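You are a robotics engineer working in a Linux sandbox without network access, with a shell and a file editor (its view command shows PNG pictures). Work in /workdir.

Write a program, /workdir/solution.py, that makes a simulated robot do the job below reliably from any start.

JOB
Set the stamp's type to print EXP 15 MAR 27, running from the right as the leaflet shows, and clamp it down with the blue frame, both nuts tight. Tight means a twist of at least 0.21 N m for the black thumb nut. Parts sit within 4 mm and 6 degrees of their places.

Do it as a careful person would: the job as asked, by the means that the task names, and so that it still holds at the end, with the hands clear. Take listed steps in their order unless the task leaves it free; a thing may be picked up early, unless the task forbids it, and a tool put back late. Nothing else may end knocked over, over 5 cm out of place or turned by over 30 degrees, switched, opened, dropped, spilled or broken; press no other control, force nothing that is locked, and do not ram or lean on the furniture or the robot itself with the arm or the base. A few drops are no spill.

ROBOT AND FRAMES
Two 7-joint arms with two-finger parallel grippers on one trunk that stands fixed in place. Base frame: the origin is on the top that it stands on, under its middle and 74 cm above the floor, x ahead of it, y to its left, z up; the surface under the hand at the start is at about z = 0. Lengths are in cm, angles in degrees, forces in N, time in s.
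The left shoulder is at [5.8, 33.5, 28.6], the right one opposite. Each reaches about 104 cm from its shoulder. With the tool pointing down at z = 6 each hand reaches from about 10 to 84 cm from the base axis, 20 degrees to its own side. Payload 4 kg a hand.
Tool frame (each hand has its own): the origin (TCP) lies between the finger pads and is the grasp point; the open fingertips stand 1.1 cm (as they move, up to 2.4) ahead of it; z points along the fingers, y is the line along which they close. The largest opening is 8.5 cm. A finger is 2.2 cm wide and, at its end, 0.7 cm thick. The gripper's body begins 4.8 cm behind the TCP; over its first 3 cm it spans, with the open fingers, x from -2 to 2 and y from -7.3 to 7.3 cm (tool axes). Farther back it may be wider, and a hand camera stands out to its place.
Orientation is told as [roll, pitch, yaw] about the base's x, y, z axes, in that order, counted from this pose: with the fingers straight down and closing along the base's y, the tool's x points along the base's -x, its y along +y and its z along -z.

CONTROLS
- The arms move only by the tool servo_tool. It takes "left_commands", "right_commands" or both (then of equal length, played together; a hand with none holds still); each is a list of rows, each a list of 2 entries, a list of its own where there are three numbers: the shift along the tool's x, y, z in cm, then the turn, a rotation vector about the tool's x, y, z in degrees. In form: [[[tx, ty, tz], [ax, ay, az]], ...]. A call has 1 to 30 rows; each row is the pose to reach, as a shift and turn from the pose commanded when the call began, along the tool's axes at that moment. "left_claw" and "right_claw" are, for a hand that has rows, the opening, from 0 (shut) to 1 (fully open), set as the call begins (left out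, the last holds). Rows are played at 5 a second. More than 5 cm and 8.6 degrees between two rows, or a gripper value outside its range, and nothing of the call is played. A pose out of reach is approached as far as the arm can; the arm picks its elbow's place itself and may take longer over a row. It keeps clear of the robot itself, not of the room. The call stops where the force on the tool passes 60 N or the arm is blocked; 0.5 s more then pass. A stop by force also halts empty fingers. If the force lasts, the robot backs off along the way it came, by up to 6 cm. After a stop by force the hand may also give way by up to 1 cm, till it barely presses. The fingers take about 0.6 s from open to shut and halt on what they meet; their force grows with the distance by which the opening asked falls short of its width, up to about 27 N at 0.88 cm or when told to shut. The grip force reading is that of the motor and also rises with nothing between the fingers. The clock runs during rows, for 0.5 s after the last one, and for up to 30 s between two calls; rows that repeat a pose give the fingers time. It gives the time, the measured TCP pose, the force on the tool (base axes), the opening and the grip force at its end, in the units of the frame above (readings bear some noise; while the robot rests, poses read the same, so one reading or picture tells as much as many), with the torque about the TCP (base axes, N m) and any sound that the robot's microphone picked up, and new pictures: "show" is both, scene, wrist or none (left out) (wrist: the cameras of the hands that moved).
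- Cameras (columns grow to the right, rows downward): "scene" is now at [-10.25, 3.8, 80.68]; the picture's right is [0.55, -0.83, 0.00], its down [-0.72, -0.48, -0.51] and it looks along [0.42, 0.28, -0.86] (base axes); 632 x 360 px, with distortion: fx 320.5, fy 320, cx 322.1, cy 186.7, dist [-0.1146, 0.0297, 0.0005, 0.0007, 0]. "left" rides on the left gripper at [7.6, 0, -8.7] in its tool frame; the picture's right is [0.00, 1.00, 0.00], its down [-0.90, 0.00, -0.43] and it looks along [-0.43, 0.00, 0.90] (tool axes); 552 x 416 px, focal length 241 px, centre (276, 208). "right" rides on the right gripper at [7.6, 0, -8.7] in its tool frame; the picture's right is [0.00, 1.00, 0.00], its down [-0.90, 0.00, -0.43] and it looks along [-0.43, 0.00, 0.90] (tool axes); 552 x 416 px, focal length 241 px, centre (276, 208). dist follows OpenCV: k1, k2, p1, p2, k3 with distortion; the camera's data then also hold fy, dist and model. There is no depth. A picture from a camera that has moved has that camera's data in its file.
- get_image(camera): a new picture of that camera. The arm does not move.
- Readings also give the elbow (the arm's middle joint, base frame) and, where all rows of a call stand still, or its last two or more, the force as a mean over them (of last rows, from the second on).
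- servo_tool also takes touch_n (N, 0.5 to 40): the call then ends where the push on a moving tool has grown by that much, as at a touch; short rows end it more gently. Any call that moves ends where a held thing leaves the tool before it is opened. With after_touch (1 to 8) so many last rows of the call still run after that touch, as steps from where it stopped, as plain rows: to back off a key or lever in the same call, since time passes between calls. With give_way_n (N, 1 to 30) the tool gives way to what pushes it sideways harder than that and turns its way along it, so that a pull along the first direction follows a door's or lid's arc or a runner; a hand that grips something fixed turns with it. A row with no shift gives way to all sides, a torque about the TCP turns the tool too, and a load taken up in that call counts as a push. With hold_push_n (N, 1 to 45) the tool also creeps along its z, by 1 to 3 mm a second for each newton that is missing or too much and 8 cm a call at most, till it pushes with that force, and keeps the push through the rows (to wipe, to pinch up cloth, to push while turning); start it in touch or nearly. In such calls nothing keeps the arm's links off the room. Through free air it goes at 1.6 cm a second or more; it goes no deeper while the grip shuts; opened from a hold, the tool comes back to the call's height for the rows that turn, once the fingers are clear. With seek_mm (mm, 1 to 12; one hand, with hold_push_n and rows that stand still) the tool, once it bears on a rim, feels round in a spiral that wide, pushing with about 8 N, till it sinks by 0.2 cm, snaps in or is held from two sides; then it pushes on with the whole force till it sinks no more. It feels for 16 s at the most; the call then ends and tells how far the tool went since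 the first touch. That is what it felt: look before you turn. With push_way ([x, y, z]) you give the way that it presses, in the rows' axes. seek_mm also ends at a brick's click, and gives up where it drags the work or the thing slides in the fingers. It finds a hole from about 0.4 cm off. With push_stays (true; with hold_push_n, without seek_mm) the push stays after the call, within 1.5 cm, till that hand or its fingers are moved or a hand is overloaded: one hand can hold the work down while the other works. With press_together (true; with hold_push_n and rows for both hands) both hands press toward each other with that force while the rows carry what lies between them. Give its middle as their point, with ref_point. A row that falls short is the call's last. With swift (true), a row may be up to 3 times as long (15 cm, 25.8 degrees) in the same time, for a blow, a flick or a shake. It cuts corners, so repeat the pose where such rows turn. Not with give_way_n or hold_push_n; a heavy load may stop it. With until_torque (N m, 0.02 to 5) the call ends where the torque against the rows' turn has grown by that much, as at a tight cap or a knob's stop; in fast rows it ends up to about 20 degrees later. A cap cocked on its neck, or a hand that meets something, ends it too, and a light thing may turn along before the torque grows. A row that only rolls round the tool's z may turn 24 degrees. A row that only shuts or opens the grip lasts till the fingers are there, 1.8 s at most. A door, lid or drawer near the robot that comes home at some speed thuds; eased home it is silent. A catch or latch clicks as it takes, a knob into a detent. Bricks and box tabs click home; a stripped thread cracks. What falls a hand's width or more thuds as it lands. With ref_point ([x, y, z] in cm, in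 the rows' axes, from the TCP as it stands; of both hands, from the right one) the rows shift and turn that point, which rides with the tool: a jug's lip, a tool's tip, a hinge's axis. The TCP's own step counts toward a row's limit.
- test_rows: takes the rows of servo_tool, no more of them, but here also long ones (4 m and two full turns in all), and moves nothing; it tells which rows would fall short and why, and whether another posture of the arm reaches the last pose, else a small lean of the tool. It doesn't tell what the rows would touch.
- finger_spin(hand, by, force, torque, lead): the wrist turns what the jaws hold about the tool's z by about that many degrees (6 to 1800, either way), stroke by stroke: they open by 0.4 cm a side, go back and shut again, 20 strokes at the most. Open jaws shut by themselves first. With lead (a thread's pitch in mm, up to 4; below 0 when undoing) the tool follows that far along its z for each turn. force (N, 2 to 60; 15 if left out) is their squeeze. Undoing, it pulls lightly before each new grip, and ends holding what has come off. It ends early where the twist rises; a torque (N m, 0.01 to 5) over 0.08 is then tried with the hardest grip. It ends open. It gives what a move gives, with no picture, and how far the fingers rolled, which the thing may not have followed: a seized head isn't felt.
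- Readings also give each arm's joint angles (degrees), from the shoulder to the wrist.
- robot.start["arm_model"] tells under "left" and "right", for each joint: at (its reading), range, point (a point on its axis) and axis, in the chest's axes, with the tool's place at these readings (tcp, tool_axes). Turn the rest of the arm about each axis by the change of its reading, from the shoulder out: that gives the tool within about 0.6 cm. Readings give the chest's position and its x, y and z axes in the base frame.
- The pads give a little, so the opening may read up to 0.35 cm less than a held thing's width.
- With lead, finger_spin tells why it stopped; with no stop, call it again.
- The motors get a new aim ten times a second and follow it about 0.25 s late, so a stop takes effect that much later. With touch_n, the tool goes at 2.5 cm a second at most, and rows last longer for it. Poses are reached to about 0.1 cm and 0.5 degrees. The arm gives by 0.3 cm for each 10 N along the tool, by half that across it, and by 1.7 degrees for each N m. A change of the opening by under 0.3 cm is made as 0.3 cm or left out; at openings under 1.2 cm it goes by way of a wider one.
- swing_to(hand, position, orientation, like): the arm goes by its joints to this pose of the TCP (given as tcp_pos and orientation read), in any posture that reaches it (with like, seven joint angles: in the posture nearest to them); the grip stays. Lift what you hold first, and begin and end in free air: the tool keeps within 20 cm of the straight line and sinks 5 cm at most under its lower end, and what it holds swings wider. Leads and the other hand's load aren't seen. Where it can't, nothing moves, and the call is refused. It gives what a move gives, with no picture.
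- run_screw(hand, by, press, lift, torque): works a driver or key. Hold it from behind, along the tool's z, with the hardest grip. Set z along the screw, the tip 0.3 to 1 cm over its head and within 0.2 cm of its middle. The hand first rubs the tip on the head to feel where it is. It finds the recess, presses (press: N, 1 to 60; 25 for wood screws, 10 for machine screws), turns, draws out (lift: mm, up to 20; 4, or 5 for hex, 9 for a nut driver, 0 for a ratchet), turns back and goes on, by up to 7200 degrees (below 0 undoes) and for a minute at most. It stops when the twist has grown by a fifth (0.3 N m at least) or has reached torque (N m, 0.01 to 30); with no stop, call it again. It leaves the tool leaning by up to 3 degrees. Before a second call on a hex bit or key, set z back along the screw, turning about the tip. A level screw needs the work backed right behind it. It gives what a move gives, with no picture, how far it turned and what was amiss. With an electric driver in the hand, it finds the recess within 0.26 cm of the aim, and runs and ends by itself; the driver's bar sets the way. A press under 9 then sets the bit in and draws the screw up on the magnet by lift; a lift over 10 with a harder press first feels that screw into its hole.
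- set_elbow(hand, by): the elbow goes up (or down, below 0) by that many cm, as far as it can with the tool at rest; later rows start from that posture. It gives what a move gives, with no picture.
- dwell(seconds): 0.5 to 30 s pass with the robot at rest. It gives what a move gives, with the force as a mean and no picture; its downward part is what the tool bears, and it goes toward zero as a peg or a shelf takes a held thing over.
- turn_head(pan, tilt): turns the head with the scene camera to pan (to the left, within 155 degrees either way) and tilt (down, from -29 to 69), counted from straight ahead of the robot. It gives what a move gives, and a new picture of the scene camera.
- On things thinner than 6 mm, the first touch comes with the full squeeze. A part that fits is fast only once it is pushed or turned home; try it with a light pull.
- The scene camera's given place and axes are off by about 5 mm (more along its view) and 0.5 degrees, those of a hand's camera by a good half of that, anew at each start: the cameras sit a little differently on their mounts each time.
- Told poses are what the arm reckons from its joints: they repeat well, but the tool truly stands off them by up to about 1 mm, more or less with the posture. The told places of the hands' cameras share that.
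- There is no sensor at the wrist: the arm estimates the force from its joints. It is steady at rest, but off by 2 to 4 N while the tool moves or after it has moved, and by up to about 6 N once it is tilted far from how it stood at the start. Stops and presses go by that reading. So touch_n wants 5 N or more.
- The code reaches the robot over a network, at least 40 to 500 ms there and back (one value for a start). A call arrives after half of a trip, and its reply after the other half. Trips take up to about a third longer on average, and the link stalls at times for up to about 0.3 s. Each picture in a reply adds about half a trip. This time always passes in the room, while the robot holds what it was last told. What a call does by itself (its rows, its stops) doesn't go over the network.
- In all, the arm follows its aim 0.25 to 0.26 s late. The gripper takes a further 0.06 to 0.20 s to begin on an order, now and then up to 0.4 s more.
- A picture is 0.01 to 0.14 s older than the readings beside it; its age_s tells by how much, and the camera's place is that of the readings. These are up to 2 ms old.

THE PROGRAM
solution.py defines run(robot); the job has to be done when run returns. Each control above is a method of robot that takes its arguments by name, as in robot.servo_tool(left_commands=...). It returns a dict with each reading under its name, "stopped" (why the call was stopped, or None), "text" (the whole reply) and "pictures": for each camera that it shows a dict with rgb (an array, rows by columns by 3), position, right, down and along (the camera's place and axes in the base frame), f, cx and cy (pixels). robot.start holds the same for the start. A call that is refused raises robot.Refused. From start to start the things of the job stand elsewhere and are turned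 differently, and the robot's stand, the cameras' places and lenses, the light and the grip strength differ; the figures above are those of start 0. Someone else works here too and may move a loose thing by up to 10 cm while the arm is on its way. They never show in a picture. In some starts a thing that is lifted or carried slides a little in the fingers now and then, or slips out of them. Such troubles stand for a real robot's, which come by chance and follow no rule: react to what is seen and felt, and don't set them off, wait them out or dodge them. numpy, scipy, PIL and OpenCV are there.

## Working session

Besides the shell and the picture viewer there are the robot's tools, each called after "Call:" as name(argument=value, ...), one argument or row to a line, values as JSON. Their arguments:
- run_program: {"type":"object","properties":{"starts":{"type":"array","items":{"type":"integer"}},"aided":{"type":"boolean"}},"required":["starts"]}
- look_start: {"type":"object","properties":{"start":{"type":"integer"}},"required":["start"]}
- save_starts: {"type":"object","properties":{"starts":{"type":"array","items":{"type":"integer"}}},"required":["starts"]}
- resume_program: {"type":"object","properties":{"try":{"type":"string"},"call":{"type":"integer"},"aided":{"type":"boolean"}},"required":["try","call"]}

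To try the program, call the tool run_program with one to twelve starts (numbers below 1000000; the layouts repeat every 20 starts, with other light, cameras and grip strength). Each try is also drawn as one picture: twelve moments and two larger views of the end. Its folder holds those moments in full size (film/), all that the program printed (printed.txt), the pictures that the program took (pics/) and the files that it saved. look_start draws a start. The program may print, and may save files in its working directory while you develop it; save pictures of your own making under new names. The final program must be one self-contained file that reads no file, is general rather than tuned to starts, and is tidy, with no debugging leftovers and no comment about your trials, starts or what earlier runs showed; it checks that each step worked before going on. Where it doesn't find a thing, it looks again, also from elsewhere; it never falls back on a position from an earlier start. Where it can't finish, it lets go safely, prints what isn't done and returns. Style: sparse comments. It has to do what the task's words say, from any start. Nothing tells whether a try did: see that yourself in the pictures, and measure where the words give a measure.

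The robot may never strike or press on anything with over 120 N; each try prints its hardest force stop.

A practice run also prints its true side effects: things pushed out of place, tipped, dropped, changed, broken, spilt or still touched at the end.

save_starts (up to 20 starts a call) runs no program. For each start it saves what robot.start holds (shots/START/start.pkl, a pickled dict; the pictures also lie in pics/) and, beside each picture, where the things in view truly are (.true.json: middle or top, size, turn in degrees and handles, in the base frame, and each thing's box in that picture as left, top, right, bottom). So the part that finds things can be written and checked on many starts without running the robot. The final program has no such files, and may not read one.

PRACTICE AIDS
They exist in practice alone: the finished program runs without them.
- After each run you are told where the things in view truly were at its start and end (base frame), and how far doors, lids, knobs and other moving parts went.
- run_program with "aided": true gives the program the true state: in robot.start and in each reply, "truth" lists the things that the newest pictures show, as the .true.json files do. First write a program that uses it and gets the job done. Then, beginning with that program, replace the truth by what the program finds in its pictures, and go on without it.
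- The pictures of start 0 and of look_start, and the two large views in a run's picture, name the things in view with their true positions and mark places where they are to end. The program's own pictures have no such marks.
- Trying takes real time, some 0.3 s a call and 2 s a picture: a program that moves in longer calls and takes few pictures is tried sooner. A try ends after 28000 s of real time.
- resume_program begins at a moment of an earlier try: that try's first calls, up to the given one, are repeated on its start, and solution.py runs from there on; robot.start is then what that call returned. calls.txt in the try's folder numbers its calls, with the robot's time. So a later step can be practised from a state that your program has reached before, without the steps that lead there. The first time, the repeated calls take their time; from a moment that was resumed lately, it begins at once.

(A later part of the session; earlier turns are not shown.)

Call:
run_program(
  starts=[180,183,184,185,190,195,196,198],
  aided=true,
)

```text
start 180: the program ran to its end; ended at 1115 s after 374 calls; force stops 0; side effects: none; picture: runs/025_start180/film.png
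truly, at the start (base frame, cm): type holder middle [25.0, 15.8, 2.4], turned -90.0 degrees; expiry type middle [32.8, 41.3, 2.0], turned -90.0 degrees; blank type middle [21.2, 41.3, 1.8], turned -90.0 degrees; one type middle [27.0, 38.9, 2.0], turned -90.0 degrees; march type middle [32.8, 34.9, 2.0], turned -90.0 degrees; two type middle [27.0, 34.1, 2.0], turned -90.0 degrees; seven type middle [27.0, 48.5, 2.0], turned -90.0 degrees; clamp frame middle [24.2, -6.2, 2.1], turned -13.0 degrees; black thumb nut middle [18.3, -11.7, 1.3], turned 167.0 degrees; black thumb nut middle [27.0, -13.7, 1.3], turned 167.0 degrees; april type middle [32.8, 47.7, 2.0], turned -90.0 degrees; date stamp leaflet middle [55.6, 15.7, 13.3], turned -87.0 degrees; four type middle [27.0, 43.7, 2.0], turned -90.0 degrees; clamp tray middle [23.6, -8.6, 0.9], turned -103.0 degrees; type tray middle [27.0, 41.3, 0.6], turned -90.0 degrees; eight type middle [21.2, 35.8, 2.0], turned -90.0 degrees
truly, at the end (base frame, cm): type holder middle [25.0, 15.8, 2.4], turned -90.0 degrees; expiry type middle [25.0, 10.8, 2.8], turned -90.0 degrees; blank type middle [25.1, 13.1, 2.6], turned -91.0 degrees; one type middle [25.1, 14.4, 2.8], turned -91.0 degrees; five type middle [25.0, 15.7, 2.8], turned -91.0 degrees; march type middle [25.1, 18.0, 2.8], turned -91.0 degrees; two type middle [25.1, 20.3, 2.8], turned -91.0 degrees; seven type middle [25.1, 21.6, 2.8], turned -91.0 degrees; clamp frame middle [25.1, 15.9, 2.8], turned 90.0 degrees; black thumb nut middle [25.0, 5.8, 3.8], turned 163.0 degrees; black thumb nut middle [25.1, 25.8, 3.8], turned 124.0 degrees
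faults [('2', 'drop', 1.0, (3, 0), (0, 0, 0)), ('frame', 'drop', 0.3, (0, 0), (0, 0, 0)), ('frame', 'drop', 0.85, (0, 0), (0, 0, 0))]
Done: the type is set for EXP 15 MAR 27 and clamped, both nuts tight.

start 183: the program ran to its end; ended at 1943 s after 1107 calls; force stops 0; side effects: none; picture: runs/025_start183/film.png
truly, at the start (base frame, cm): type holder middle [25.0, 5.8, 2.4], turned -90.0 degrees; expiry type middle [32.8, 31.3, 2.0], turned -90.0 degrees; blank type middle [21.2, 31.3, 1.8], turned -90.0 degrees; one type middle [27.0, 28.9, 2.0], turned -90.0 degrees; five type middle [21.2, 36.8, 2.0], turned -90.0 degrees; march type middle [32.8, 24.9, 2.0], turned -90.0 degrees; two type middle [27.0, 24.1, 2.0], turned -90.0 degrees; seven type middle [27.0, 38.5, 2.0], turned -90.0 degrees; clamp frame middle [21.8, -15.1, 2.1], turned 7.0 degrees; black thumb nut middle [18.2, -22.3, 1.3], turned -173.0 degrees; black thumb nut middle [27.1, -21.2, 1.3], turned -173.0 degrees; date stamp leaflet middle [51.0, 1.7, 13.3], turned -90.0 degrees; april type middle [32.8, 37.7, 2.0], turned -90.0 degrees; clamp tray middle [22.1, -17.6, 0.9], turned -83.0 degrees; four type middle [27.0, 33.7, 2.0], turned -90.0 degrees; type tray middle [27.0, 31.3, 0.6], turned -90.0 degrees
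truly, at the end (base frame, cm): type holder middle [25.0, 5.8, 2.4], turned -90.0 degrees; expiry type middle [24.9, 0.8, 2.8], turned -90.0 degrees; blank type middle [24.9, 3.1, 2.6], turned -90.0 degrees; one type middle [24.9, 4.4, 2.8], turned -90.0 degrees; five type middle [25.0, 5.7, 2.8], turned -90.0 degrees; march type middle [25.0, 8.0, 2.8], turned -90.0 degrees; two type middle [25.0, 10.3, 2.8], turned -90.0 degrees; seven type middle [25.0, 11.6, 2.8], turned -90.0 degrees; clamp frame middle [24.9, 5.7, 2.8], turned 90.0 degrees; black thumb nut middle [25.0, 15.8, 3.8], turned 68.0 degrees; black thumb nut middle [24.9, -4.2, 3.8], turned 157.0 degrees
faults [('frame', 'drop', 0.75, (0, 0), (0, 0, 0)), ('frame', 'drop', 1.0, (0, -3.5), (0, 0, 0)), ('nut', 'drop', 0.8, (0, 0), (25, 0, 0))]
Done: the type is set for EXP 15 MAR 27 and clamped, both nuts tight.

start 184: the program ran to its end; ended at 1140 s after 468 calls; force stops 0; side effects: none; picture: runs/025_start184/film.png
truly, at the start (base frame, cm): type holder middle [21.5, -10.7, 2.4], turned -178.0 degrees; expiry type middle [35.8, 23.6, 2.0], turned -86.0 degrees; blank type middle [24.2, 22.9, 1.8], turned -86.0 degrees; one type middle [30.2, 20.9, 2.0], turned -86.0 degrees; five type middle [23.9, 28.4, 2.0], turned -86.0 degrees; march type middle [36.2, 17.3, 2.0], turned -86.0 degrees; two type middle [30.5, 16.1, 2.0], turned -86.0 degrees; seven type middle [29.5, 30.4, 2.0], turned -86.0 degrees; clamp frame middle [27.4, -25.3, 2.1], turned -5.0 degrees; black thumb nut middle [22.4, -31.6, 1.3], turned 175.0 degrees; black thumb nut middle [31.4, -32.3, 1.3], turned 175.0 degrees; date stamp leaflet middle [56.3, 1.1, 13.3], turned -94.0 degrees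; april type middle [35.4, 30.0, 2.0], turned -86.0 degrees; four type middle [29.8, 25.7, 2.0], turned -86.0 degrees; type tray middle [30.0, 23.3, 0.6], turned -86.0 degrees; eight type middle [24.6, 17.4, 2.0], turned -86.0 degrees
truly, at the end (base frame, cm): type holder middle [21.5, -10.6, 2.4], turned -178.0 degrees; expiry type middle [16.5, -10.8, 2.8], turned -178.0 degrees; blank type middle [18.8, -10.7, 2.6], turned -178.0 degrees; one type middle [20.1, -10.7, 2.8], turned -178.0 degrees; five type middle [21.4, -10.6, 2.8], turned -178.0 degrees; march type middle [23.7, -10.5, 2.8], turned -178.0 degrees; two type middle [26.0, -10.4, 2.8], turned -178.0 degrees; clamp frame middle [21.5, -10.6, 2.8], turned 2.0 degrees; black thumb nut middle [11.5, -11.0, 3.8], turned 152.0 degrees; black thumb nut middle [31.5, -10.3, 3.8], turned 175.0 degrees
faults [('frame', 'drop', 0.45, (0, 0), (0, 0, 0)), ('frame', 'drop', 1.0, (0, 3), (0, 0, 0))]
Done: the type is set for EXP 15 MAR 27 and clamped, both nuts tight.

start 185: the program ran to its end; ended at 777 s after 545 calls; force stops 0; side effects: none; picture: runs/025_start185/film.png
truly, at the start (base frame, cm): type holder middle [23.9, -13.8, 2.4], turned 170.0 degrees; expiry type middle [32.8, 21.3, 2.0], turned -90.0 degrees; blank type middle [21.2, 21.3, 1.8], turned -90.0 degrees; one type middle [27.0, 18.9, 2.0], turned -90.0 degrees; five type middle [21.2, 26.8, 2.0], turned -90.0 degrees; march type middle [32.8, 14.9, 2.0], turned -90.0 degrees; two type middle [27.0, 14.1, 2.0], turned -90.0 degrees; seven type middle [27.0, 28.5, 2.0], turned -90.0 degrees; clamp frame middle [26.7, -26.1, 2.1], turned 0.0 degrees; black thumb nut middle [22.2, -32.8, 1.3],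 turned 180.0 degrees; black thumb nut middle [31.2, -32.8, 1.3], turned 180.0 degrees; date stamp leaflet middle [56.4, 6.6, 13.3], turned -91.0 degrees; april type middle [32.8, 27.7, 2.0], turned -90.0 degrees; four type middle [27.0, 23.7, 2.0], turned -90.0 degrees; type tray middle [27.0, 21.3, 0.6], turned -90.0 degrees; eight type middle [21.2, 15.8, 2.0], turned -90.0 degrees
truly, at the end (base frame, cm): type holder middle [23.9, -13.8, 2.4], turned 170.0 degrees; expiry type middle [19.0, -13.0, 2.8], turned 170.0 degrees; blank type middle [21.3, -13.3, 2.6], turned 170.0 degrees; one type middle [22.5, -13.5, 2.8], turned 170.0 degrees; five type middle [23.8, -13.8, 2.8], turned 170.0 degrees; march type middle [26.1, -14.2, 2.8], turned 170.0 degrees; two type middle [28.4, -14.6, 2.8], turned 170.0 degrees; seven type middle [29.6, -14.9, 2.8], turned 170.0 degrees; clamp frame middle [17.0, -18.5, 2.0], turned -9.0 degrees; black thumb nut middle [22.2, -32.8, 1.3], turned 180.0 degrees; black thumb nut middle [31.2, -32.9, 1.3], turned 180.0 degrees
faults [('frame', 'drop', 0.6, (0, 0), (0, 0, 0)), ('nut', 'drop', 0.7, (0, 0), (0, 20, 0))]
Stopped at laying the frame on: it went wrong too often. Not done: laying the frame on, putting the right nut on, tightening the right nut, putting the left nut on, tightening the left nut, checking the stamp, tidying the spare type.

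start 190: the program ran to its end; ended at 1900 s after 1314 calls; force stops 0; side effects: none; picture: runs/025_start190/film.png
truly, at the start (base frame, cm): type holder middle [25.0, -4.2, 2.4], turned -90.0 degrees; expiry type middle [32.8, 21.3, 2.0], turned -90.0 degrees; blank type middle [21.2, 21.3, 1.8], turned -90.0 degrees; one type middle [27.0, 18.9, 2.0], turned -90.0 degrees; five type middle [21.2, 26.8, 2.0], turned -90.0 degrees; march type middle [32.8, 14.9, 2.0], turned -90.0 degrees; two type middle [27.0, 14.1, 2.0], turned -90.0 degrees; seven type middle [27.0, 28.5, 2.0], turned -90.0 degrees; clamp frame middle [27.2, -25.5, 2.1], turned 4.0 degrees; black thumb nut middle [23.2, -32.5, 1.3], turned -176.0 degrees; black thumb nut middle [32.1, -31.9, 1.3], turned -176.0 degrees; date stamp leaflet middle [56.4, 3.0, 13.3], turned -85.0 degrees; april type middle [32.8, 27.7, 2.0], turned -90.0 degrees; four type middle [27.0, 23.7, 2.0], turned -90.0 degrees; type tray middle [27.0, 21.3, 0.6], turned -90.0 degrees; clamp tray middle [27.4, -28.0, 0.9], turned -86.0 degrees
truly, at the end (base frame, cm): type holder middle [25.0, -4.2, 2.4], turned -90.0 degrees; expiry type middle [25.0, -9.2, 2.8], turned -90.0 degrees; blank type middle [25.0, -6.9, 2.6], turned -90.0 degrees; one type middle [25.0, -5.6, 2.8], turned -90.0 degrees; five type middle [25.0, -4.3, 2.8], turned -90.0 degrees; march type middle [25.0, -2.0, 2.8], turned -90.0 degrees; two type middle [25.0, 0.3, 2.8], turned -90.0 degrees; seven type middle [25.0, 1.6, 2.8], turned -90.0 degrees; clamp frame middle [25.0, -4.2, 2.9], turned -90.0 degrees; black thumb nut middle [13.5, -0.6, 1.3], turned 30.0 degrees; black thumb nut middle [24.5, -17.6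, 1.0], turned -118.0 degrees
faults [('MAR', 'drop', 1.0, (4, 0), (0, 0, 0)), ('nut', 'drop', 0.8, (0, 0), (25, 0, 0)), ('nut', 'drop', 1.0, (-3, 0), (0, 0, 0))]
Stopped at putting the right nut on: it went wrong too often. Not done: putting the right nut on, tightening the right nut, putting the left nut on, tightening the left nut, checking the stamp, tidying the spare type.

start 195: the program ran to its end; ended at 735 s after 559 calls; force stops 0; side effects: none; picture: runs/025_start195/film.png
truly, at the start (base frame, cm): type holder middle [21.7, -3.0, 2.4], turned -172.0 degrees; expiry type middle [27.8, 31.3, 2.0], turned -90.0 degrees; blank type middle [16.2, 31.3, 1.8], turned -90.0 degrees; one type middle [22.0, 28.9, 2.0], turned -90.0 degrees; five type middle [16.2, 36.8, 2.0], turned -90.0 degrees; march type middle [27.8, 24.9, 2.0], turned -90.0 degrees; two type middle [22.0, 24.1, 2.0], turned -90.0 degrees; seven type middle [22.0, 38.5, 2.0], turned -90.0 degrees; clamp frame middle [23.1, -16.1, 2.1], turned 2.0 degrees; black thumb nut middle [18.8, -22.9, 1.3], turned -178.0 degrees; black thumb nut middle [27.8, -22.7, 1.3], turned -178.0 degrees; date stamp leaflet middle [52.0, 0.8, 13.3], turned -94.0 degrees; april type middle [27.8, 37.7, 2.0], turned -90.0 degrees; four type middle [22.0, 33.7, 2.0], turned -90.0 degrees; clamp tray middle [23.2, -18.6, 0.9], turned -88.0 degrees; type tray middle [22.0, 31.3, 0.6], turned -90.0 degrees
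truly, at the end (base frame, cm): type holder middle [21.7, -3.0, 2.4], turned -172.0 degrees; expiry type middle [16.8, -3.7, 2.8], turned -172.0 degrees; blank type middle [19.0, -3.3, 2.6], turned 8.0 degrees; one type middle [20.3, -3.1, 2.8], turned -172.0 degrees; five type middle [21.6, -3.0, 2.8], turned -172.0 degrees; march type middle [23.9, -2.6, 2.8], turned -172.0 degrees; two type middle [26.2, -2.3, 2.8], turned -172.0 degrees; seven type middle [27.5, -2.1, 2.8], turned -172.0 degrees; clamp frame middle [14.8, -8.4, 1.1], turned 8.0 degrees; black thumb nut middle [18.8, -22.9, 1.3], turned -178.0 degrees; black thumb nut middle [27.8, -22.7, 1.3], turned -178.0 degrees
faults [('frame', 'drop', 0.7, (0, 0), (0, 0, 0)), ('nut', 'drop', 0.6, (0, 0), (0, 0, 0))]
Stopped at laying the frame on: it went wrong too often. Not done: laying the frame on, putting the right nut on, tightening the right nut, putting the left nut on, tightening the left nut, checking the stamp, tidying the spare type.

start 196: the program ran to its end; ended at 672 s after 396 calls; force stops 0; side effects: none; picture: runs/025_start196/film.png
truly, at the start (base frame, cm): type holder middle [25.0, -14.2, 2.4], turned -90.0 degrees; expiry type middle [32.8, 11.3, 2.0], turned -90.0 degrees; blank type middle [21.2, 11.3, 1.8], turned -90.0 degrees; one type middle [27.0, 8.9, 2.0], turned -90.0 degrees; five type middle [21.2, 16.8, 2.0], turned -90.0 degrees; march type middle [32.8, 4.9, 2.0], turned -90.0 degrees; two type middle [27.0, 4.1, 2.0], turned -90.0 degrees; seven type middle [27.0, 18.5, 2.0], turned -90.0 degrees; clamp frame middle [26.7, -36.1, 2.1], turned -5.0 degrees; black thumb nut middle [21.6, -42.4, 1.3], turned 175.0 degrees; black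 thumb nut middle [30.6, -43.1, 1.3], turned 175.0 degrees; date stamp leaflet middle [52.7, -7.8, 13.3], turned -87.0 degrees; four type middle [27.0, 13.7, 2.0], turned -90.0 degrees; eight type middle [21.2, 5.8, 2.0], turned -90.0 degrees; type tray middle [27.0, 11.3, 0.6], turned -90.0 degrees; april type middle [32.8, 17.7, 2.0], turned -90.0 degrees
truly, at the end (base frame, cm): type holder middle [25.0, -14.2, 2.4], turned -90.0 degrees; expiry type middle [25.0, -19.2, 2.8], turned -90.0 degrees; blank type middle [25.0, -16.9, 2.6], turned -90.0 degrees; one type middle [25.0, -15.6, 2.8], turned -90.0 degrees; five type middle [25.0, -14.3, 2.8], turned -90.0 degrees; march type middle [25.0, -12.0, 2.8], turned -90.0 degrees; two type middle [25.0, -9.7, 2.8], turned -90.0 degrees; seven type middle [25.0, -8.4, 2.8], turned -90.0 degrees; clamp frame middle [26.7, -26.7, 2.4], turned 53.0 degrees; black thumb nut middle [21.6, -42.4, 1.3], turned 175.0 degrees; black thumb nut middle [30.6, -43.1, 1.3], turned 175.0 degrees
faults [('frame', 'drop', 0.5, (0, 0), (0, 0, 0)), ('nut', 'drop', 0.9, (0, 0), (0, 0, 0)), ('nut', 'drop', 0.93, (0, 0), (0, 15, 0))]
Stopped at laying the frame on: it went wrong too often. Not done: laying the frame on, putting the right nut on, tightening the right nut, putting the left nut on, tightening the left nut, checking the stamp, tidying the spare type.

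start 198: the program ran to its end; ended at 918 s after 365 calls; force stops 0; side effects: none; picture: runs/025_start198/film.png
truly, at the start (base frame, cm): type holder middle [22.8, -11.0, 2.4], turned -4.0 degrees; expiry type middle [32.8, 21.3, 2.0], turned -90.0 degrees; blank type middle [21.2, 21.3, 1.8], turned -90.0 degrees; one type middle [27.0, 18.9, 2.0], turned -90.0 degrees; five type middle [21.2, 26.8, 2.0], turned -90.0 degrees; march type middle [32.8, 14.9, 2.0], turned -90.0 degrees; two type middle [27.0, 14.1, 2.0], turned -90.0 degrees; seven type middle [27.0, 28.5, 2.0], turned -90.0 degrees; clamp frame middle [26.5, -25.5, 2.1], turned 7.0 degrees; black thumb nut middle [22.8, -32.7, 1.3], turned -173.0 degrees; black thumb nut middle [31.8, -31.6, 1.3], turned -173.0 degrees; clamp tray middle [26.8, -28.0, 0.9], turned -83.0 degrees; date stamp leaflet middle [58.3, -0.9, 13.3], turned -90.0 degrees; april type middle [32.8, 27.7, 2.0], turned -90.0 degrees; four type middle [27.0, 23.7, 2.0], turned -90.0 degrees; type tray middle [27.0, 21.3, 0.6], turned -90.0 degrees
truly, at the end (base frame, cm): type holder middle [22.8, -11.0, 2.4], turned -4.0 degrees; expiry type middle [27.8, -11.3, 2.8], turned -4.0 degrees; blank type middle [25.5, -11.1, 2.6], turned -4.0 degrees; one type middle [24.2, -11.0, 2.8], turned -4.0 degrees; five type middle [22.9, -11.0, 2.8], turned -4.0 degrees; march type middle [20.6, -10.8, 2.8], turned -4.0 degrees; two type middle [18.3, -10.6, 2.8], turned -4.0 degrees; seven type middle [17.0, -10.6, 2.8], turned -4.0 degrees; clamp frame middle [22.8, -11.0, 2.8], turned 176.0 degrees; black thumb nut middle [32.8, -11.7, 3.8], turned -174.0 degrees; black thumb nut middle [12.8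, -10.3, 3.8], turned 150.0 degrees
faults [('frame', 'drop', 0.8, (0, 0), (0, 0, 0)), ('frame', 'drop', 1.0, (-2, 0), (0, 0, 0))]
Done: the type is set for EXP 15 MAR 27 and clamped, both nuts tight.
```

```bash
cd /workdir/dev; wc -l a_core.py b_see.py b2_read.py c_plan.py d_bench.py e_job.py; ls /workdir/runs | tail -20; cat build.py; cat faults.txt; python sm.py 025 | head -80
```

```text
  241 a_core.py
  440 b_see.py
  192 b2_read.py
  132 c_plan.py
  297 d_bench.py
  503 e_job.py
 1805 total
023_start67
023_start68
023_start69
023_start70
024_start81
024_start82
024_start83
024_start84
024_start88
024_start90
024_start95
024_start98
025_start180
025_start183
025_start184
025_start185
025_start190
025_start195
025_start196
025_start198
import sys,re
s=''.join(open('/workdir/dev/%s.py'%f).read() for f in('a_core','b_see','b2_read','c_plan','d_bench','e_job'))
if 'final' in sys.argv:
    s=''.join(l for l in s.splitlines(True) if not re.match(r'\s*note\(',l))
else:
    s+=open('/workdir/dev/dbg.py').read()
    for f in sys.argv[1:]: s+=open('/workdir/dev/%s.py'%f).read()
open('/workdir/solution.py','w').write(s); compile(s,'solution.py','exec'); print(len(s.splitlines()),'lines')
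{183:[('frame','drop',0.75,(0,0),(0,0,0)),('frame','drop',1.0,(0,-3.5),(0,0,0)),('nut','drop',0.8,(0,0),(25,0,0))],
 184:[('frame','drop',0.45,(0,0),(0,0,0)),('frame','drop',1.0,(0,3),(0,0,0))],
 185:[('frame','drop',0.6,(0,0),(0,0,0)),('nut','drop',0.7,(0,0),(0,20,0))],
 190:[('MAR','drop',1.0,(4,0),(0,0,0)),('nut','drop',0.8,(0,0),(25,0,0)),('nut','drop',1.0,(-3,0),(0,0,0))],
 195:[('frame','drop',0.7,(0,0),(0,0,0)),('nut','drop',0.6,(0,0),(0,0,0))],
 198:[('frame','drop',0.8,(0,0),(0,0,0)),('frame','drop',1.0,(-2,0),(0,0,0))],
 180:[('2','drop',1.0,(3,0),(0,0,0)),('frame','drop',0.3,(0,0),(0,0,0)),('frame','drop',0.85,(0,0),(0,0,0))],
 196:[('frame','drop',0.5,(0,0),(0,0,0)),('nut','drop',0.9,(0,0),(0,0,0)),('nut','drop',0.93,(0,0),(0,15,0))]}
025_start180 real 1304 hold 0.55 conf 0.88 {'2': 2, '7': 2} blank:lean12/12 1:lean9/9 5:lean21/21 2:REFUSED 2:lean12/12 2:SLIP[24 17 7] 2:mishap 7:lean8/8 frame:SLIP[24 0 7] frame:mishap frame:insp1.10 frame:lean8/0 frame:SLIP[25 13 7] frame:mishap frame:insp1.08 frame:lean3/0
025_start183 real 2292 hold 0.55 conf 0.04 {'left nut': 123} blank:mishap blank:insp1.08 blank:lean24/24 5:lean3/3 7:lean9/9 frame:SLIP[24 0 7] frame:mishap frame:insp1.07 frame:insp1.02 frame:lean8/6 frame:SLIP[21 5 6] frame:mishap frame:insp1.02 frame:insp1.12 right nut:SLIP[24 -7 7] right nut:mishap left nut:insp0.96 left nut:lean45/45x2 left nut:mishap left nut:insp0.76 left nut:mishap left nut:insp0.76 left nut:lean3/3 left nut:mishap left nut:insp0.85 left nut:lean8/8 left nut:lean38/52
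025_start184 real 1388 hold 0.58 conf 0.95 {'frame': 3} EXP:insp1.14 1:SLIP[30 20 6] 1:mishap 2:SLIP[26 -5 7] 2:mishap 7:SLIP[27 -2 7] 7:mishap frame:SLIP[24 -18 7] frame:mishap frame:insp1.13 frame:insp1.15 frame:SLIP[21 -13 6] frame:mishap frame:insp1.13 frame:insp1.17 frame:insp1.16
025_start185  real 789 hold 0.66 conf 1.05 {'1': 3} 1:SLIP[27 18 7] 1:mishap 1:insp1.03 1:lean38/52 frame:SLIP[26 -26 7] frame:mishap frame:insp1.16 frame:SLIP[24 -18 6] frame:mishap frame:insp1.08 frame:insp1.09 frame:insp1.10 frame:insp1.11 frame:insp1.10 frame:insp1.11 frame:insp1.09x2 frame:lean4/4x2 frame:short frame:mishap frame:insp1.07 frame:insp1.04 frame:insp1.07x3 frame:insp1.06 frame:insp1.07 frame:insp1.04 frame:insp1.07x2
025_start190 real 2209 hold 0.62 conf 0.69 {'MAR': 5, 'right nut': 183} EXP:insp1.16 MAR:SLIP[25 -5 7] MAR:mishap MAR:insp1.02 MAR:lean7/8 MAR:lean45/45 MAR:mishap MAR:lean45/45 right nut:SLIP[25 -17 7] right nut:mishap right nut:SLIP[26 -16 6] right nut:mishap right nut:insp0.66 right nut:mishap right nut:insp0.63 right nut:lean30/60 right nut:mishap right nut:insp0.65 right nut:mishap right nut:insp0.59 right nut:insp0.55 right nut:insp0.52 right nut:insp0.45 right nut:insp0.63 right nut:lean3/3x7
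025_start195  real 818 hold 0.55 conf 0.04 {'blank': 2, '5': 2, 'MAR': 16} blank:lean8/8 blank:short blank:mishap 5:lean30/30 7:lean6/6 frame:lean3/3 frame:SLIP[22 -6 7] frame:mishap frame:insp1.02 frame:insp1.04 frame:insp1.06 frame:insp1.05 frame:insp1.07 frame:insp1.08 frame:insp1.06x2 frame:insp1.07 frame:insp1.06 frame:insp1.05 frame:insp1.06x3 frame:insp1.07x2 frame:insp1.06x2 frame:insp1.05
025_start196  real 661 hold 0.74 conf 1.04 {} frame:SLIP[24 -25 7] frame:mishap frame:insp1.13x2 frame:insp1.12 frame:insp1.13x2 frame:insp1.12 frame:insp1.13x4 frame:insp1.12x2 frame:insp1.13x2 frame:insp1.12 frame:insp1.14 frame:insp1.12 frame:insp1.13 frame:insp1.12
025_start198 real 1126 hold 0.40 conf 1.03 {'frame': 2} EXP:insp1.15 frame:SLIP[23 -13 6] frame:mishap frame:insp1.14 frame:insp1.18 frame:SLIP[24 -11 6] frame:mishap frame:refind frame:insp1.09 frame:lean2/0 checking the stamp:refind
```

```bash
cd /workdir/dev; cat e_job.py
```

```text
# ---------------------------------------------------------------- the job

LINE = [('EXP', WORD), ('blank', BLANK), ('1', DIGIT), ('5', DIGIT), ('MAR', WORD), ('2', DIGIT), ('7', DIGIT)]
TWISTS = (0.35, 0.29, 0.25, 0.23)  # N m; from what a strong grip reaches down to just over the 0.21 that is tight


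class Job(Bench):
    def __init__(self, robot):
        super().__init__(robot)
        self.held = self.grip = None  # the held part keeps the pose that it was taken from
        self.staged, self.falls, self.misses = [], [], []

    def reach_for(self, part, ways):
        """Hovers over the part with the first plan that the arm can follow."""
        tried = []
        for plan in ways:
            hand, take, put = plan.hand, part.pose @ plan.grip.pose, plan.goal @ plan.grip.pose
            if like_any(hand, take, tried):
                continue
            note('plan', part.name, hand.name, 'lean', tilt(take @ DOWN), tilt(put @ DOWN), 'width', plan.grip.width, plan.opening, 'cost', plan.grip.cost)
            route = [take, lifted(part, plan.grip), lifted(part.at(plan.goal), plan.grip), put]
            if self.travel(hand, over(take, max(TRAVEL, take[2, 3] + 3)), plan.opening) and hand.can_follow(route):
                return plan
            tried.append((hand, take))
            if len(tried) > 6:
                break
        return None

    def take(self, part, plan):
        seen = self.confirm(self.look(), part)
        self.loose.remove(part)
        self.clue = part.centre
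        if seen is None:
            raise Mishap
        if seen.name != part.name or gap(seen.pose, part.pose) > 0.6 or angle(seen.pose, part.pose) > 12:
            self.admit(seen)
            self.clue = None
            raise Mishap
        self.pick_up(seen, plan, 0.6)

    def pick_up(self, part, plan, tolerance):
        hand, take = plan.hand, part.pose @ plan.grip.pose
        near, last = over(take, take[2, 3] + 2.6), over(take, take[2, 3] + 0.5)
        if not (hand.move(near, speed=8) and hand.trim(near)) or hand.feel(last, force=8, speed=2.5):
            raise Mishap
        hand.trim(last)
        if hand.feel(take, force=8, speed=1.5) and gap(hand.pose, take) > 0.3:
            raise Mishap
        along, _, deep = (inv(take) @ hand.pose)[:3, 3]
        hand.grip(0)
        note('gripped', hand.opening, plan.grip.width, along, deep)
        if abs(hand.opening - plan.grip.width) > tolerance:
            hand.grip(plan.opening)
            raise Mishap
        self.held, self.grip = part, plan.grip._replace(pose=plan.grip.pose @ shift(along, 0, deep), width=hand.opening)
        self.misses.clear()
        self.carry(lifted(part, self.grip), speed=8)

    def check_hold(self):
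        if self.hand.opening < self.grip.width - 0.5 or 'left the tool' in (self.hand.stopped or ''):
            note('SLIP', self.held.name, self.in_hand().centre)
            self.clue, self.held = self.in_hand().centre, None
            self.falls.append(self.clue)
            raise Mishap

    def in_hand(self):
        return self.held.at(self.hand.pose @ inv(self.grip.pose))

    def carry(self, *poses, speed=15.0):
        arrived = self.hand.move(*poses, speed=speed)
        self.check_hold()
        if not arrived:
            raise Mishap

    def lower(self, goal, start):
        """Lowers the held part from that height over the goal till it bears; tells how high it then still is."""
        hand, end = self.hand, goal @ self.grip.pose
        self.carry(raised(end, start), speed=8)
        hand.trim(raised(end, start))
        self.check_hold()
        if start < 2 or not hand.feel(raised(end, 1.6), force=8, speed=2.0):
            hand.feel(raised(end, 0.03), force=7, speed=1.0)
        self.check_hold()
        note('lowered', self.held.name, (inv(goal) @ self.in_hand().pose)[:3, 3], hand.force)
        return hand.pose[2, 3] - end[2, 3]

    def let_go(self):
        """Opens the fingers and lifts them off; gives the part as it was left."""
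        part, self.held = self.in_hand(), None
        self.hand.grip(self.grip.width + 1.6)
        self.hand.move(over(self.hand.aim, max(TRAVEL + 0.5, self.hand.aim[2, 3] + 3)), speed=8)
        self.clue = part.centre
        return part

    def set_down(self, goal):
        start = self.in_hand()
        self.carry(lifted(start, self.grip), lifted(start.at(goal), self.grip))
        self.lower(goal, 2.5)
        part = self.let_go()
        seen = self.confirm(self.look(), part.at(goal))
        if seen is None or (part.shape is FRAME and tilt(goal) > 1):
            return False
        self.admit(seen)
        self.clue = None
        return True

    def withdraw(self):
        """Puts a held part back where it came from, and lifts the hand clear."""
        try:
            if self.held:
                self.set_down(self.held.pose)
        except Mishap:
            if self.held:
                self.hand.feel(raised(self.hand.aim, -self.in_hand().centre[2]), force=8, speed=2.0)
                self.let_go()
        if self.hand and not self.hand.parked and self.hand.aim[2, 3] < TRAVEL:
            self.hand.move(over(self.hand.aim, TRAVEL + 0.5), speed=8)

    def free_spots(self, part):
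        """Roomy spots on the bare table, each with a cost."""
        low, high = sorted(tray.centre[1] for tray in self.trays.values())
        grid = np.array([(x, y, 0.5) for x in range(14, 40, 2) for y in np.arange(low, high, 2)])
        room = np.min([thing.distance(grid) for thing in self.obstacles(but=part)], axis=0)
        costs = 2 * np.maximum(0, 7 - room) + 0.05 * np.linalg.norm(grid - part.centre, axis=1) + 0.15 * np.abs(grid[:, 1])
        spots = []
        for k in np.argsort(costs):
            if room[k] > 3 and len(spots) < 10 and all(np.linalg.norm(grid[k] - spot) > 5 for spot, _ in spots):
                spots.append((grid[k] * [1, 1, 0], costs[k]))
        return spots

    def staging_goals(self, part, attitude, spots, things):
        """Poses in that attitude on the spots; if it isn't upright, only those from which it can be turned further."""
        shape = part.shape
        goals = [(shape.standing(turn(z=yaw) @ attitude, spot), cost) for spot, cost in spots for yaw in range(0, 360, 30)]
        goals = [goal for goal in goals if clearance(apply(raised(goal[0], 0.5), shape.edges.reshape(-1, 3)), things) > 0.45]
        if tilt(attitude) < 1 or shape is FRAME:
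            return goals
        further = shape.rests[:1] if tilt(attitude) < 150 else shape.rests[1:-1]
        onward = [grip for rest in further for grip in turning_grips(part.at(shape.standing(attitude, (0, 0, 0))), rest, [], 0.1)
                  if tilt(rest @ grip.pose @ DOWN) < 55]
        goals = [goal for goal in goals if not any(gap(goal[0], pose) < 8 and angle(goal[0], pose) < 40 for pose in self.staged)]

        def handy(T, width):
            return (min(effort(hand, T) for hand in self.hands) < 2.5
                    and all(finger_room(shift(x, y) @ T, width, things, 0.1) > 1 for x, y in product((0.7, -0.7), repeat=2)))

        return [(goal, cost) for goal, cost in goals if any(handy(goal @ grip.pose, grip.width) for grip in onward[:12])]

    def restaging_plans(self, part):
        """Ways to bring the part to a free spot: upright if that can be done in one go, else a step nearer to it."""
        shape, things, spots = part.shape, self.obstacles(but=part), self.free_spots(part)
        if shape is FRAME:
            attitude, grips = rescue_grips(part)
            yield from plans(self.hands, self.hand, part, grips, self.staging_goals(part, attitude, spots, things), things)
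            return
        lying = [rest @ turn(z=yaw) for rest in shape.rests[1:] for yaw in ((0, 180) if tilt(rest) < 150 else (0,))]
        lying.sort(key=lambda attitude: (tilt(attitude) > 150, -attitude[2, :3] @ part.pose[2, :3]))
        for margin in (0.1, -0.15, -0.35):
            for attitude in shape.rests[:1] + (lying if tilt(part.pose) > 30 else []):
                if grips := turning_grips(part, attitude, things, margin):
                    yield from plans(self.hands, self.hand, part, grips, self.staging_goals(part, attitude, spots, things), things, margin)

    def snatch(self, shape, point):
        """Shuts the fingers round the point, just over the known things, and sets what they catch on bare table."""
        level = shift(*point[:2]) @ turn(z=bearing(self.holder.pose[:3, 0]))
        sweep = apply(level, list(product(np.linspace(-2.5, 2.5, 9), np.linspace(-1.1, 1.1, 5), [2.5])))
        part, things = Part(shape, raised(level, max(floors_under(sweep, self.things())))), self.obstacles()
        note('snatch', part.pose[:3, 3])
        grips = [grip_at(shift(z=0.45) @ turn(z=yaw), 4.4, 0) for yaw in (90, -90)]
        goals = self.staging_goals(part, np.eye(4), self.free_spots(part), things)
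        if plan := self.reach_for(part, plans(self.hands, self.hand, part, grips, goals, things)):
            self.pick_up(part, plan, 3.5)
            self.set_down(plan.goal)

    def drag(self, frame):
        """Presses the shut fingertips on the frame's lower rail and draws it to where the fingers get round it."""
        things, level = self.obstacles(), shift(*frame.centre[:2]) @ turn(z=bearing(frame.pose[:3, 0]))
        along, across, _ = level[:3, :3].T
        outline = apply(frame.pose, FRAME.edges.reshape(-1, 3))
        sides = apply(level, [[(x, -2, 1), (x, 2, 1)] for x in range(-10, 11, 2)])
        moves = [k * way for way, most in ((across, 4), (-across, 4), (along, 8), (-along, 8)) for k in range(1, most + 1)
                 if all(clearance(outline + step * way, things) > -0.25 for step in range(1, k + 1))]

        def gain(move):
            room = np.min([thing.distance(sides + move) for thing in things], axis=(0, 2)).clip(max=3.2)
            return room.max() + room.mean() - 0.03 * np.linalg.norm(move)

        outward = -np.copysign(1, frame.pose[2, 1]) * across
        upper, lower = sorted(apply(frame.pose, [(0, -0.9, 0.5), (0, 0.9, 0.5)]), key=lambda corner: corner @ outward)
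        tips = shift(*(upper + 1.4 * outward)[:2], lower[2] + tip_length(0))
        options = [(hand, tips @ turn(z=bearing(outward) + yaw) @ DOWN) for hand, yaw in product(self.hands, (0, 180))]
        hand, T = min(options, key=lambda option: effort(*option))
        moves = [move for move in moves if finger_room(shift(*move) @ T, 0, things, 0.1) and effort(hand, shift(*move) @ T) < np.inf]
        moves = [move for move in moves if abs(move @ across) > 2.5] or moves
        note('drag', T[:3, 3], moves and max(moves, key=gain))
        if moves and finger_room(T, 0, things, 0.1) and self.travel(hand, over(T, TRAVEL + 0.5), 0):
            if hand.move(raised(T, 2), speed=8) and hand.feel(raised(T, -0.7), force=6, speed=1.5):
                hand.play(hand.path(hand.aim, shift(*max(moves, key=gain)) @ hand.aim, 1.5, eased=False), hold_push_n=8)
                hand.aim = hand.pose
            self.withdraw()

    def deliver(self, shape, name, goals, finish):
        """Finds the part and takes it till `finish` succeeds with it, setting it up anew where it lies badly."""
        for _ in range(20):
            part, plan = self.find(shape.material, name), None
            missed = sum(np.linalg.norm((part.centre - miss)[:2]) < 2.5 for miss in self.misses)
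            self.misses.append(part.centre)
            try:
                if missed % 3 < 2 and part.name == name and tilt(part.pose) < (30 if shape is FRAME else 8):
                    ways = plans(self.hands, self.hand, part, top_grips(shape), [(goal, 0) for goal in goals()], self.obstacles(but=part))
                    plan = self.reach_for(part, ways)
                if plan:
                    self.take(part, plan)
                    if finish(plan.goal):
                        self.clue = None
                        return
                    self.withdraw()
                    if self.last_piece_upset(self.check_holder()):
                        return
                elif missed % 3 < 2 and (plan := self.reach_for(part, self.restaging_plans(part))):
                    self.take(part, plan)
                    self.staged.append(plan.goal)
                    self.set_down(plan.goal)
                else:
                    self.loose.remove(part)
                    self.clue = part.centre
                    if shape is FRAME:
                        self.drag(part)
                    elif missed:
                        self.snatch(part.shape, part.centre)
            except Mishap:
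                note('mishap')
                self.withdraw()
                if self.clue is not None and self.holder.distance(self.clue[None])[0] < 8:
                    self.uncover_line(self.check_holder(), shape)
        raise Failed('it went wrong too often')

    def uncover_line(self, view, shape):
        """Lifts a fallen piece off the set type where it hides the lettering."""
        pieces_set = [part for part in self.fitted if part.shape in GLYPHS and shape.material == 'brass']
        hidden = [max(0, 0.75 - (read([view], part)[1] or 1)) for part in pieces_set]
        note('line', hidden)
        if max(hidden, default=0) > 0.2:
            try:
                self.snatch(shape, np.average([part.centre for part in pieces_set], axis=0, weights=hidden))
            except Mishap:
                self.withdraw()

    def last_piece_upset(self, view):
        """Strikes the piece that was set last from the line if it no longer stands there."""
        if not 0 < len(self.fitted) < len(LINE) or self.stands_set(view, self.fitted[-1]):
            return False
        self.clue = self.fitted.pop().centre
        return True

    def check_holder(self):
        """Looks at the holder from above, and finds it anew if it has been moved."""
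        view = self.view_of(self.holder.centre, 21.0)
        if view is None or not self.measure_holder(view):
            self.find_holder(self.overview())
            view = self.look()
        return view

    def bring_over(self, goal, aside=(0, 0)):
        """Carries the held part over its goal, or beside it, and measures the holder; gives the goal as it then is."""
        local = inv(self.holder.pose) @ goal
        self.carry(lifted(self.held.at(shift(*aside[:2]) @ goal), self.grip))
        view = self.look()
        self.check_hold()
        if not self.measure_holder(view, [self.in_hand()]):
            self.withdraw()
            self.check_holder()
            raise Mishap
        return self.holder.pose @ local, view

    def off_by(self, goal, x, y):
        return shift(*(self.holder.pose[:3, :3] @ [x, y, 0])) @ goal

    def seat(self, goal, play, start, within):
        """Lowers the held part into a close fit, each time where that is likeliest after what has blocked it."""
        spots = np.array(list(product(np.arange(-0.45, 0.46, 0.03), repeat=2)))
        odds = (1 + np.square(spots / 0.17).sum(axis=1)) ** -3

        def fits(offset):
            return np.exp(-np.linalg.norm((spots - offset) / play, axis=1) ** 3)

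        for _ in range(12):
            height = self.lower(self.off_by(goal, *max(spots, key=lambda spot: fits(spot) @ odds)), start)
            if height < within:
                return True
            odds *= 1 - 0.85 * fits(((self.in_hand().pose - goal)[:3, 3] @ self.holder.pose[:3, :3])[:2])
            start = min(start, height + 0.7)
            self.carry(raised(self.hand.aim, 0.7), speed=8)
        return False

    def stands_set(self, view, part):
        """Whether the view shows this piece upright in its place in the slot."""
        seen = self.confirm(view, part)
        return seen is not None and seen.name == part.name and gap(seen.pose, part.pose) < 0.5 and angle(seen.pose, part.pose) < 8

    def set_type(self, name, shape):
        width = shape.size[0]
        edge = SLOT_END - sum(part.shape.size[0] for part in self.fitted)
        place = shift(edge - width / 2, 0, SLOT_FLOOR)
        play = min(0.35, (edge - width + SLOT_END) / 2)

        def insert(goal):
            if not self.seat(self.bring_over(goal)[0], (0.2, 0.12), 3.3, 0.7):
                return False
            short = (inv(self.holder.pose @ place) @ self.in_hand().pose)[0, 3]
            self.hand.feel(self.off_by(raised(self.hand.aim, 0.05), 0.05 - short, 0), force=6, speed=0.6)
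            self.let_go()
            view = self.look()
            self.measure_holder(view, [Part(shape, self.holder.pose @ place)])
            part = Part(shape, self.holder.pose @ place, name)
            if done := self.stands_set(view, part):
                self.fitted.append(part)
            return done

        self.deliver(shape, name, lambda: [self.holder.pose @ shift(x=-play) @ place], insert)

    def set_line(self):
        for _ in range(2 * len(LINE)):
            note('STEP type', LINE[len(self.fitted)][0])
            self.set_type(*LINE[len(self.fitted)])
            if len(self.fitted) == len(LINE):
                return
        raise Failed("the pieces don't stay set")

    def lay_frame(self):
        def lay(goal):
            across = self.holder.pose[:3, 1]
            goal, view = self.bring_over(goal, np.copysign(6, across @ (self.hand.pose - goal)[:3, 3]) * across)
            frame, support = fit_edges([view], self.in_hand(), (0.3, 0.1, 0.4, 2, 3, 0.5), (8, 5, 3, 2, 1.5))
            note('frame in hand', (inv(self.in_hand().pose) @ frame.pose)[:3, 3], rotvec(inv(self.in_hand().pose) @ frame.pose), support)
            if support > 0.5:
                self.grip = self.grip._replace(pose=inv(frame.pose) @ self.hand.pose)
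            self.carry(lifted(self.held.at(goal), self.grip))
            if not self.seat(goal, (0.12, 0.1), 2.1, 0.45):
                return False
            self.let_go()
            self.fitted.append(Part(FRAME, self.holder.pose @ shift(z=FRAME_SEAT), 'frame'))
            if not self.frame_seated(self.check_holder()):
                self.fitted.pop()
                return False
            return True

        self.deliver(FRAME, 'frame', lambda: [self.holder.pose @ shift(z=FRAME_SEAT + 0.6) @ turn(z=yaw) for yaw in (0, 180)], lay)

    def frame_seated(self, view):
        """Whether the frame shows on its seat rather than with an end held up."""
        frame = self.fitted[len(LINE)]
        patches = [Patch(view, 'blue', frame.centre, FRAME.radius + 2, self.things(but=frame))]
        ends = list(product((0, 1.1, 2.2), repeat=2))
        agree = [overlap(patches, frame.at(frame.pose @ shift(z=(a + b) / 2) @ turn(y=bearing([2 * STUD, a - b])))) for a, b in ends]
        note('frame seat', np.array(agree))
        return agree[0] > max(0.65, max(agree) - 0.02)

    def on_frame(self, view, part, others):
        """A patch of what hides the blue frame round the part."""
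        patch = Patch(view, 'bare', part.centre, part.shape.radius + 1.0, others)
        patch.weight *= cv2.erode(patch.cover(self.fitted[len(LINE)]), round_kernel(int(12 / (part.shape.radius + 0.4))))
        return [patch]

    def nut_height(self, view, x):
        """How high the nut on this stud stands; None if there is none."""
        others = [thing for thing in self.things() if thing.shape is not NUT]
        nuts = [Part(NUT, self.holder.pose @ shift(x, 0, z)) for z in (THREAD_START, NUT_SEAT, STUD_TOP - 0.2)]
        patches = self.on_frame(view, nuts[0], [])
        nuts += [fit_outline(patches, nut, (0.2, 0.2, 0.01, 0.01, 0.01, 0.01)) for nut in nuts[:2]]
        fits = [settle([view], patches, nut, (0.08, 0.08, 0.4, 0.01, 0.01, 0.01), others) for nut in nuts]
        nut, merit = max(fits, key=lambda fit: fit[1] - 0.2 * np.linalg.norm((fit[0].centre - nuts[0].centre)[:2]))
        note('nut height', (inv(self.holder.pose) @ nut.pose)[:3, 3], merit)
        return (inv(self.holder.pose) @ nut.pose)[2, 3] if merit > 0.65 else None

    def stud_offset(self, view, x):
        """How far this stud shows from where the holder's pose puts it."""
        stud = Part(STUD_END, self.holder.pose @ shift(x))
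        patches = self.on_frame(view, stud, [self.in_hand()])
        seen = fit_outline(patches, stud, (0.2, 0.2, 0.01, 0.01, 0.01, 0.01), rounds=8)
        note('stud', seen.centre, seen.centre - stud.centre, overlap(patches, seen))
        return (seen.centre - stud.centre) * (overlap(patches, seen) > 0.42 and gap(seen.pose, stud.pose) < 0.5)

    def start_nut(self, x):
        def put_on(goal):
            goal, view = self.bring_over(goal, -2.2 * (goal @ self.grip.pose)[:3, 0])
            goal = shift(*self.stud_offset(view, x)) @ goal
            self.carry(lifted(self.held.at(goal), self.grip), speed=8)
            if not self.seat(goal, (0.11, 0.11), 1.6, 0.6):
                return False
            nut = self.let_go()
            view = self.look()
            self.measure_holder(view, [nut])
            height = self.nut_height(view, x)
            if height is None or height > THREAD_START + 0.5:
                return False
            self.fitted.append(Part(NUT, self.holder.pose @ shift(x, 0, THREAD_START), 'nut'))
            return True

        self.deliver(NUT, 'nut', lambda: [self.holder.pose @ shift(x, 0, THREAD_START) @ turn(z=yaw) for yaw in range(0, 360, 30)], put_on)

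    def straddle_nut(self, x):
        """Hovers over the nut on this stud, with the tool along it, and tells how high the nut stands."""
        for _ in range(2):
            options = []
            for hand, yaw in product(self.hands, range(0, 360, 30)):
                T = self.holder.pose @ shift(x, 0, TRAVEL + 0.5) @ turn(z=yaw) @ DOWN
                if clearance(apply(raised(T, -3.3), hand_points(4.2)), self.limits) > 0.5:
                    options.append((effort(hand, raised(T, -3.3)) + 3 * (hand is not self.hand), hand, T))
            for cost, hand, T in sorted(options, key=lambda option: option[0])[:8]:
                if cost < np.inf and self.travel(hand, T, 4.2) and hand.can_follow([raised(T, -3.4)]):
                    view = self.look()
                    if self.measure_holder(view):
                        return self.nut_height(view, x)
                    break
            self.check_holder()
        raise Failed('no hand gets over the nut')

    def spin(self, degrees, torque):
        """Turns the nut between the fingers on; tells whether the twist rose to that torque."""
        hand = self.hand
        hand.read(self.robot.finger_spin(hand=hand.name, by=degrees, force=15, torque=torque, lead=1.0))
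        hand.aim = hand.pose
        return 'twist' in (hand.stopped or '')

    def run_down(self, x, height):
        """Spins the straddled nut down its thread and twists it; tells whether the twist rose enough."""
        hand = self.hand
        for _ in range(4):
            at = shift(*apply(self.holder.pose, [x, 0, max(height, NUT_SEAT + 0.15) + 0.4 + tip_length(2.75)]))
            at = at @ turn(z=bearing(hand.pose[:3, 0])) @ DOWN
            if hand.feel(at, force=10, speed=2.5) and gap(hand.pose, at) > 0.5:
                return False
            hand.trim(at)
            if self.spin(1800, 0.2):
                self.spin(60, TWISTS[0])
                return any(self.spin(60, torque) for torque in TWISTS)
            if hand.stopped:
                return False
            height -= 0.22
        return False

    def tighten(self, x):
        twisted = False
        for _ in range(6):
            height = self.straddle_nut(x)
            if height is None:
                self.clue, twisted = self.fitted.pop().centre, False
                self.start_nut(x)
            elif twisted and height < NUT_SEAT + 0.4:
                return
            else:
                twisted = self.run_down(x, min(height, THREAD_START))
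                self.hand.move(raised(self.hand.aim, TRAVEL + 0.5 - self.hand.aim[2, 3]), speed=8)
        raise Failed("the nut doesn't come down tight")

    def restore_spares(self):
        """Stands spare type that a falling part has knocked about back in its place."""
        for name, home in list(self.homes.items()):
            shape = next((shape for shape in GLYPHS if name in GLYPHS[shape]), None)
            if shape and (name, shape) not in LINE and any(np.linalg.norm((fall - home[:3, 3])[:2]) < 12 for fall in self.falls):
                self.clue = home[:3, 3]
                part = self.find('brass', name)
                if part.name != name or gap(part.pose, home) > 3.5 or angle(part.pose, home) > 22:
                    self.deliver(shape, name, lambda: [home], self.set_down)

    def check_stamp(self):
        view = self.check_holder()
        if not self.frame_seated(view):
            raise Failed("the frame doesn't lie flat")
        for part in self.fitted[:len(LINE)]:
            seen, sure = read([view], part)
            note('read', part.name, seen.name, sure)
            if seen.name not in (part.name, None) or angle(seen.pose, part.pose) > 90:
                raise Failed(f"the place of the type {part.name} reads wrong")

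    def steps(self):
        yield 'finding the things', self.survey
        yield 'setting the type', self.set_line
        yield 'laying the frame on', self.lay_frame
        for side, x in (('right', STUD), ('left', -STUD)):
            yield f'putting the {side} nut on', partial(self.start_nut, x)
            yield f'tightening the {side} nut', partial(self.tighten, x)
        yield 'checking the stamp', self.check_stamp
        yield 'tidying the spare type', self.restore_spares


def run(robot):
    job = Job(robot)
    steps = list(job.steps())
    try:
        while steps:
            note('STEP', steps[0][0])
            steps[0][1]()
            steps.pop(0)
        print('Done: the type is set for EXP 15 MAR 27 and clamped, both nuts tight.')
    except (Failed, robot.Refused) as reason:
        print(f'Stopped at {steps[0][0]}: {reason}. Not done: ' + ', '.join(label for label, _ in steps) + '.')
        job.withdraw()
    for hand in job.hands:
        hand.park()
```

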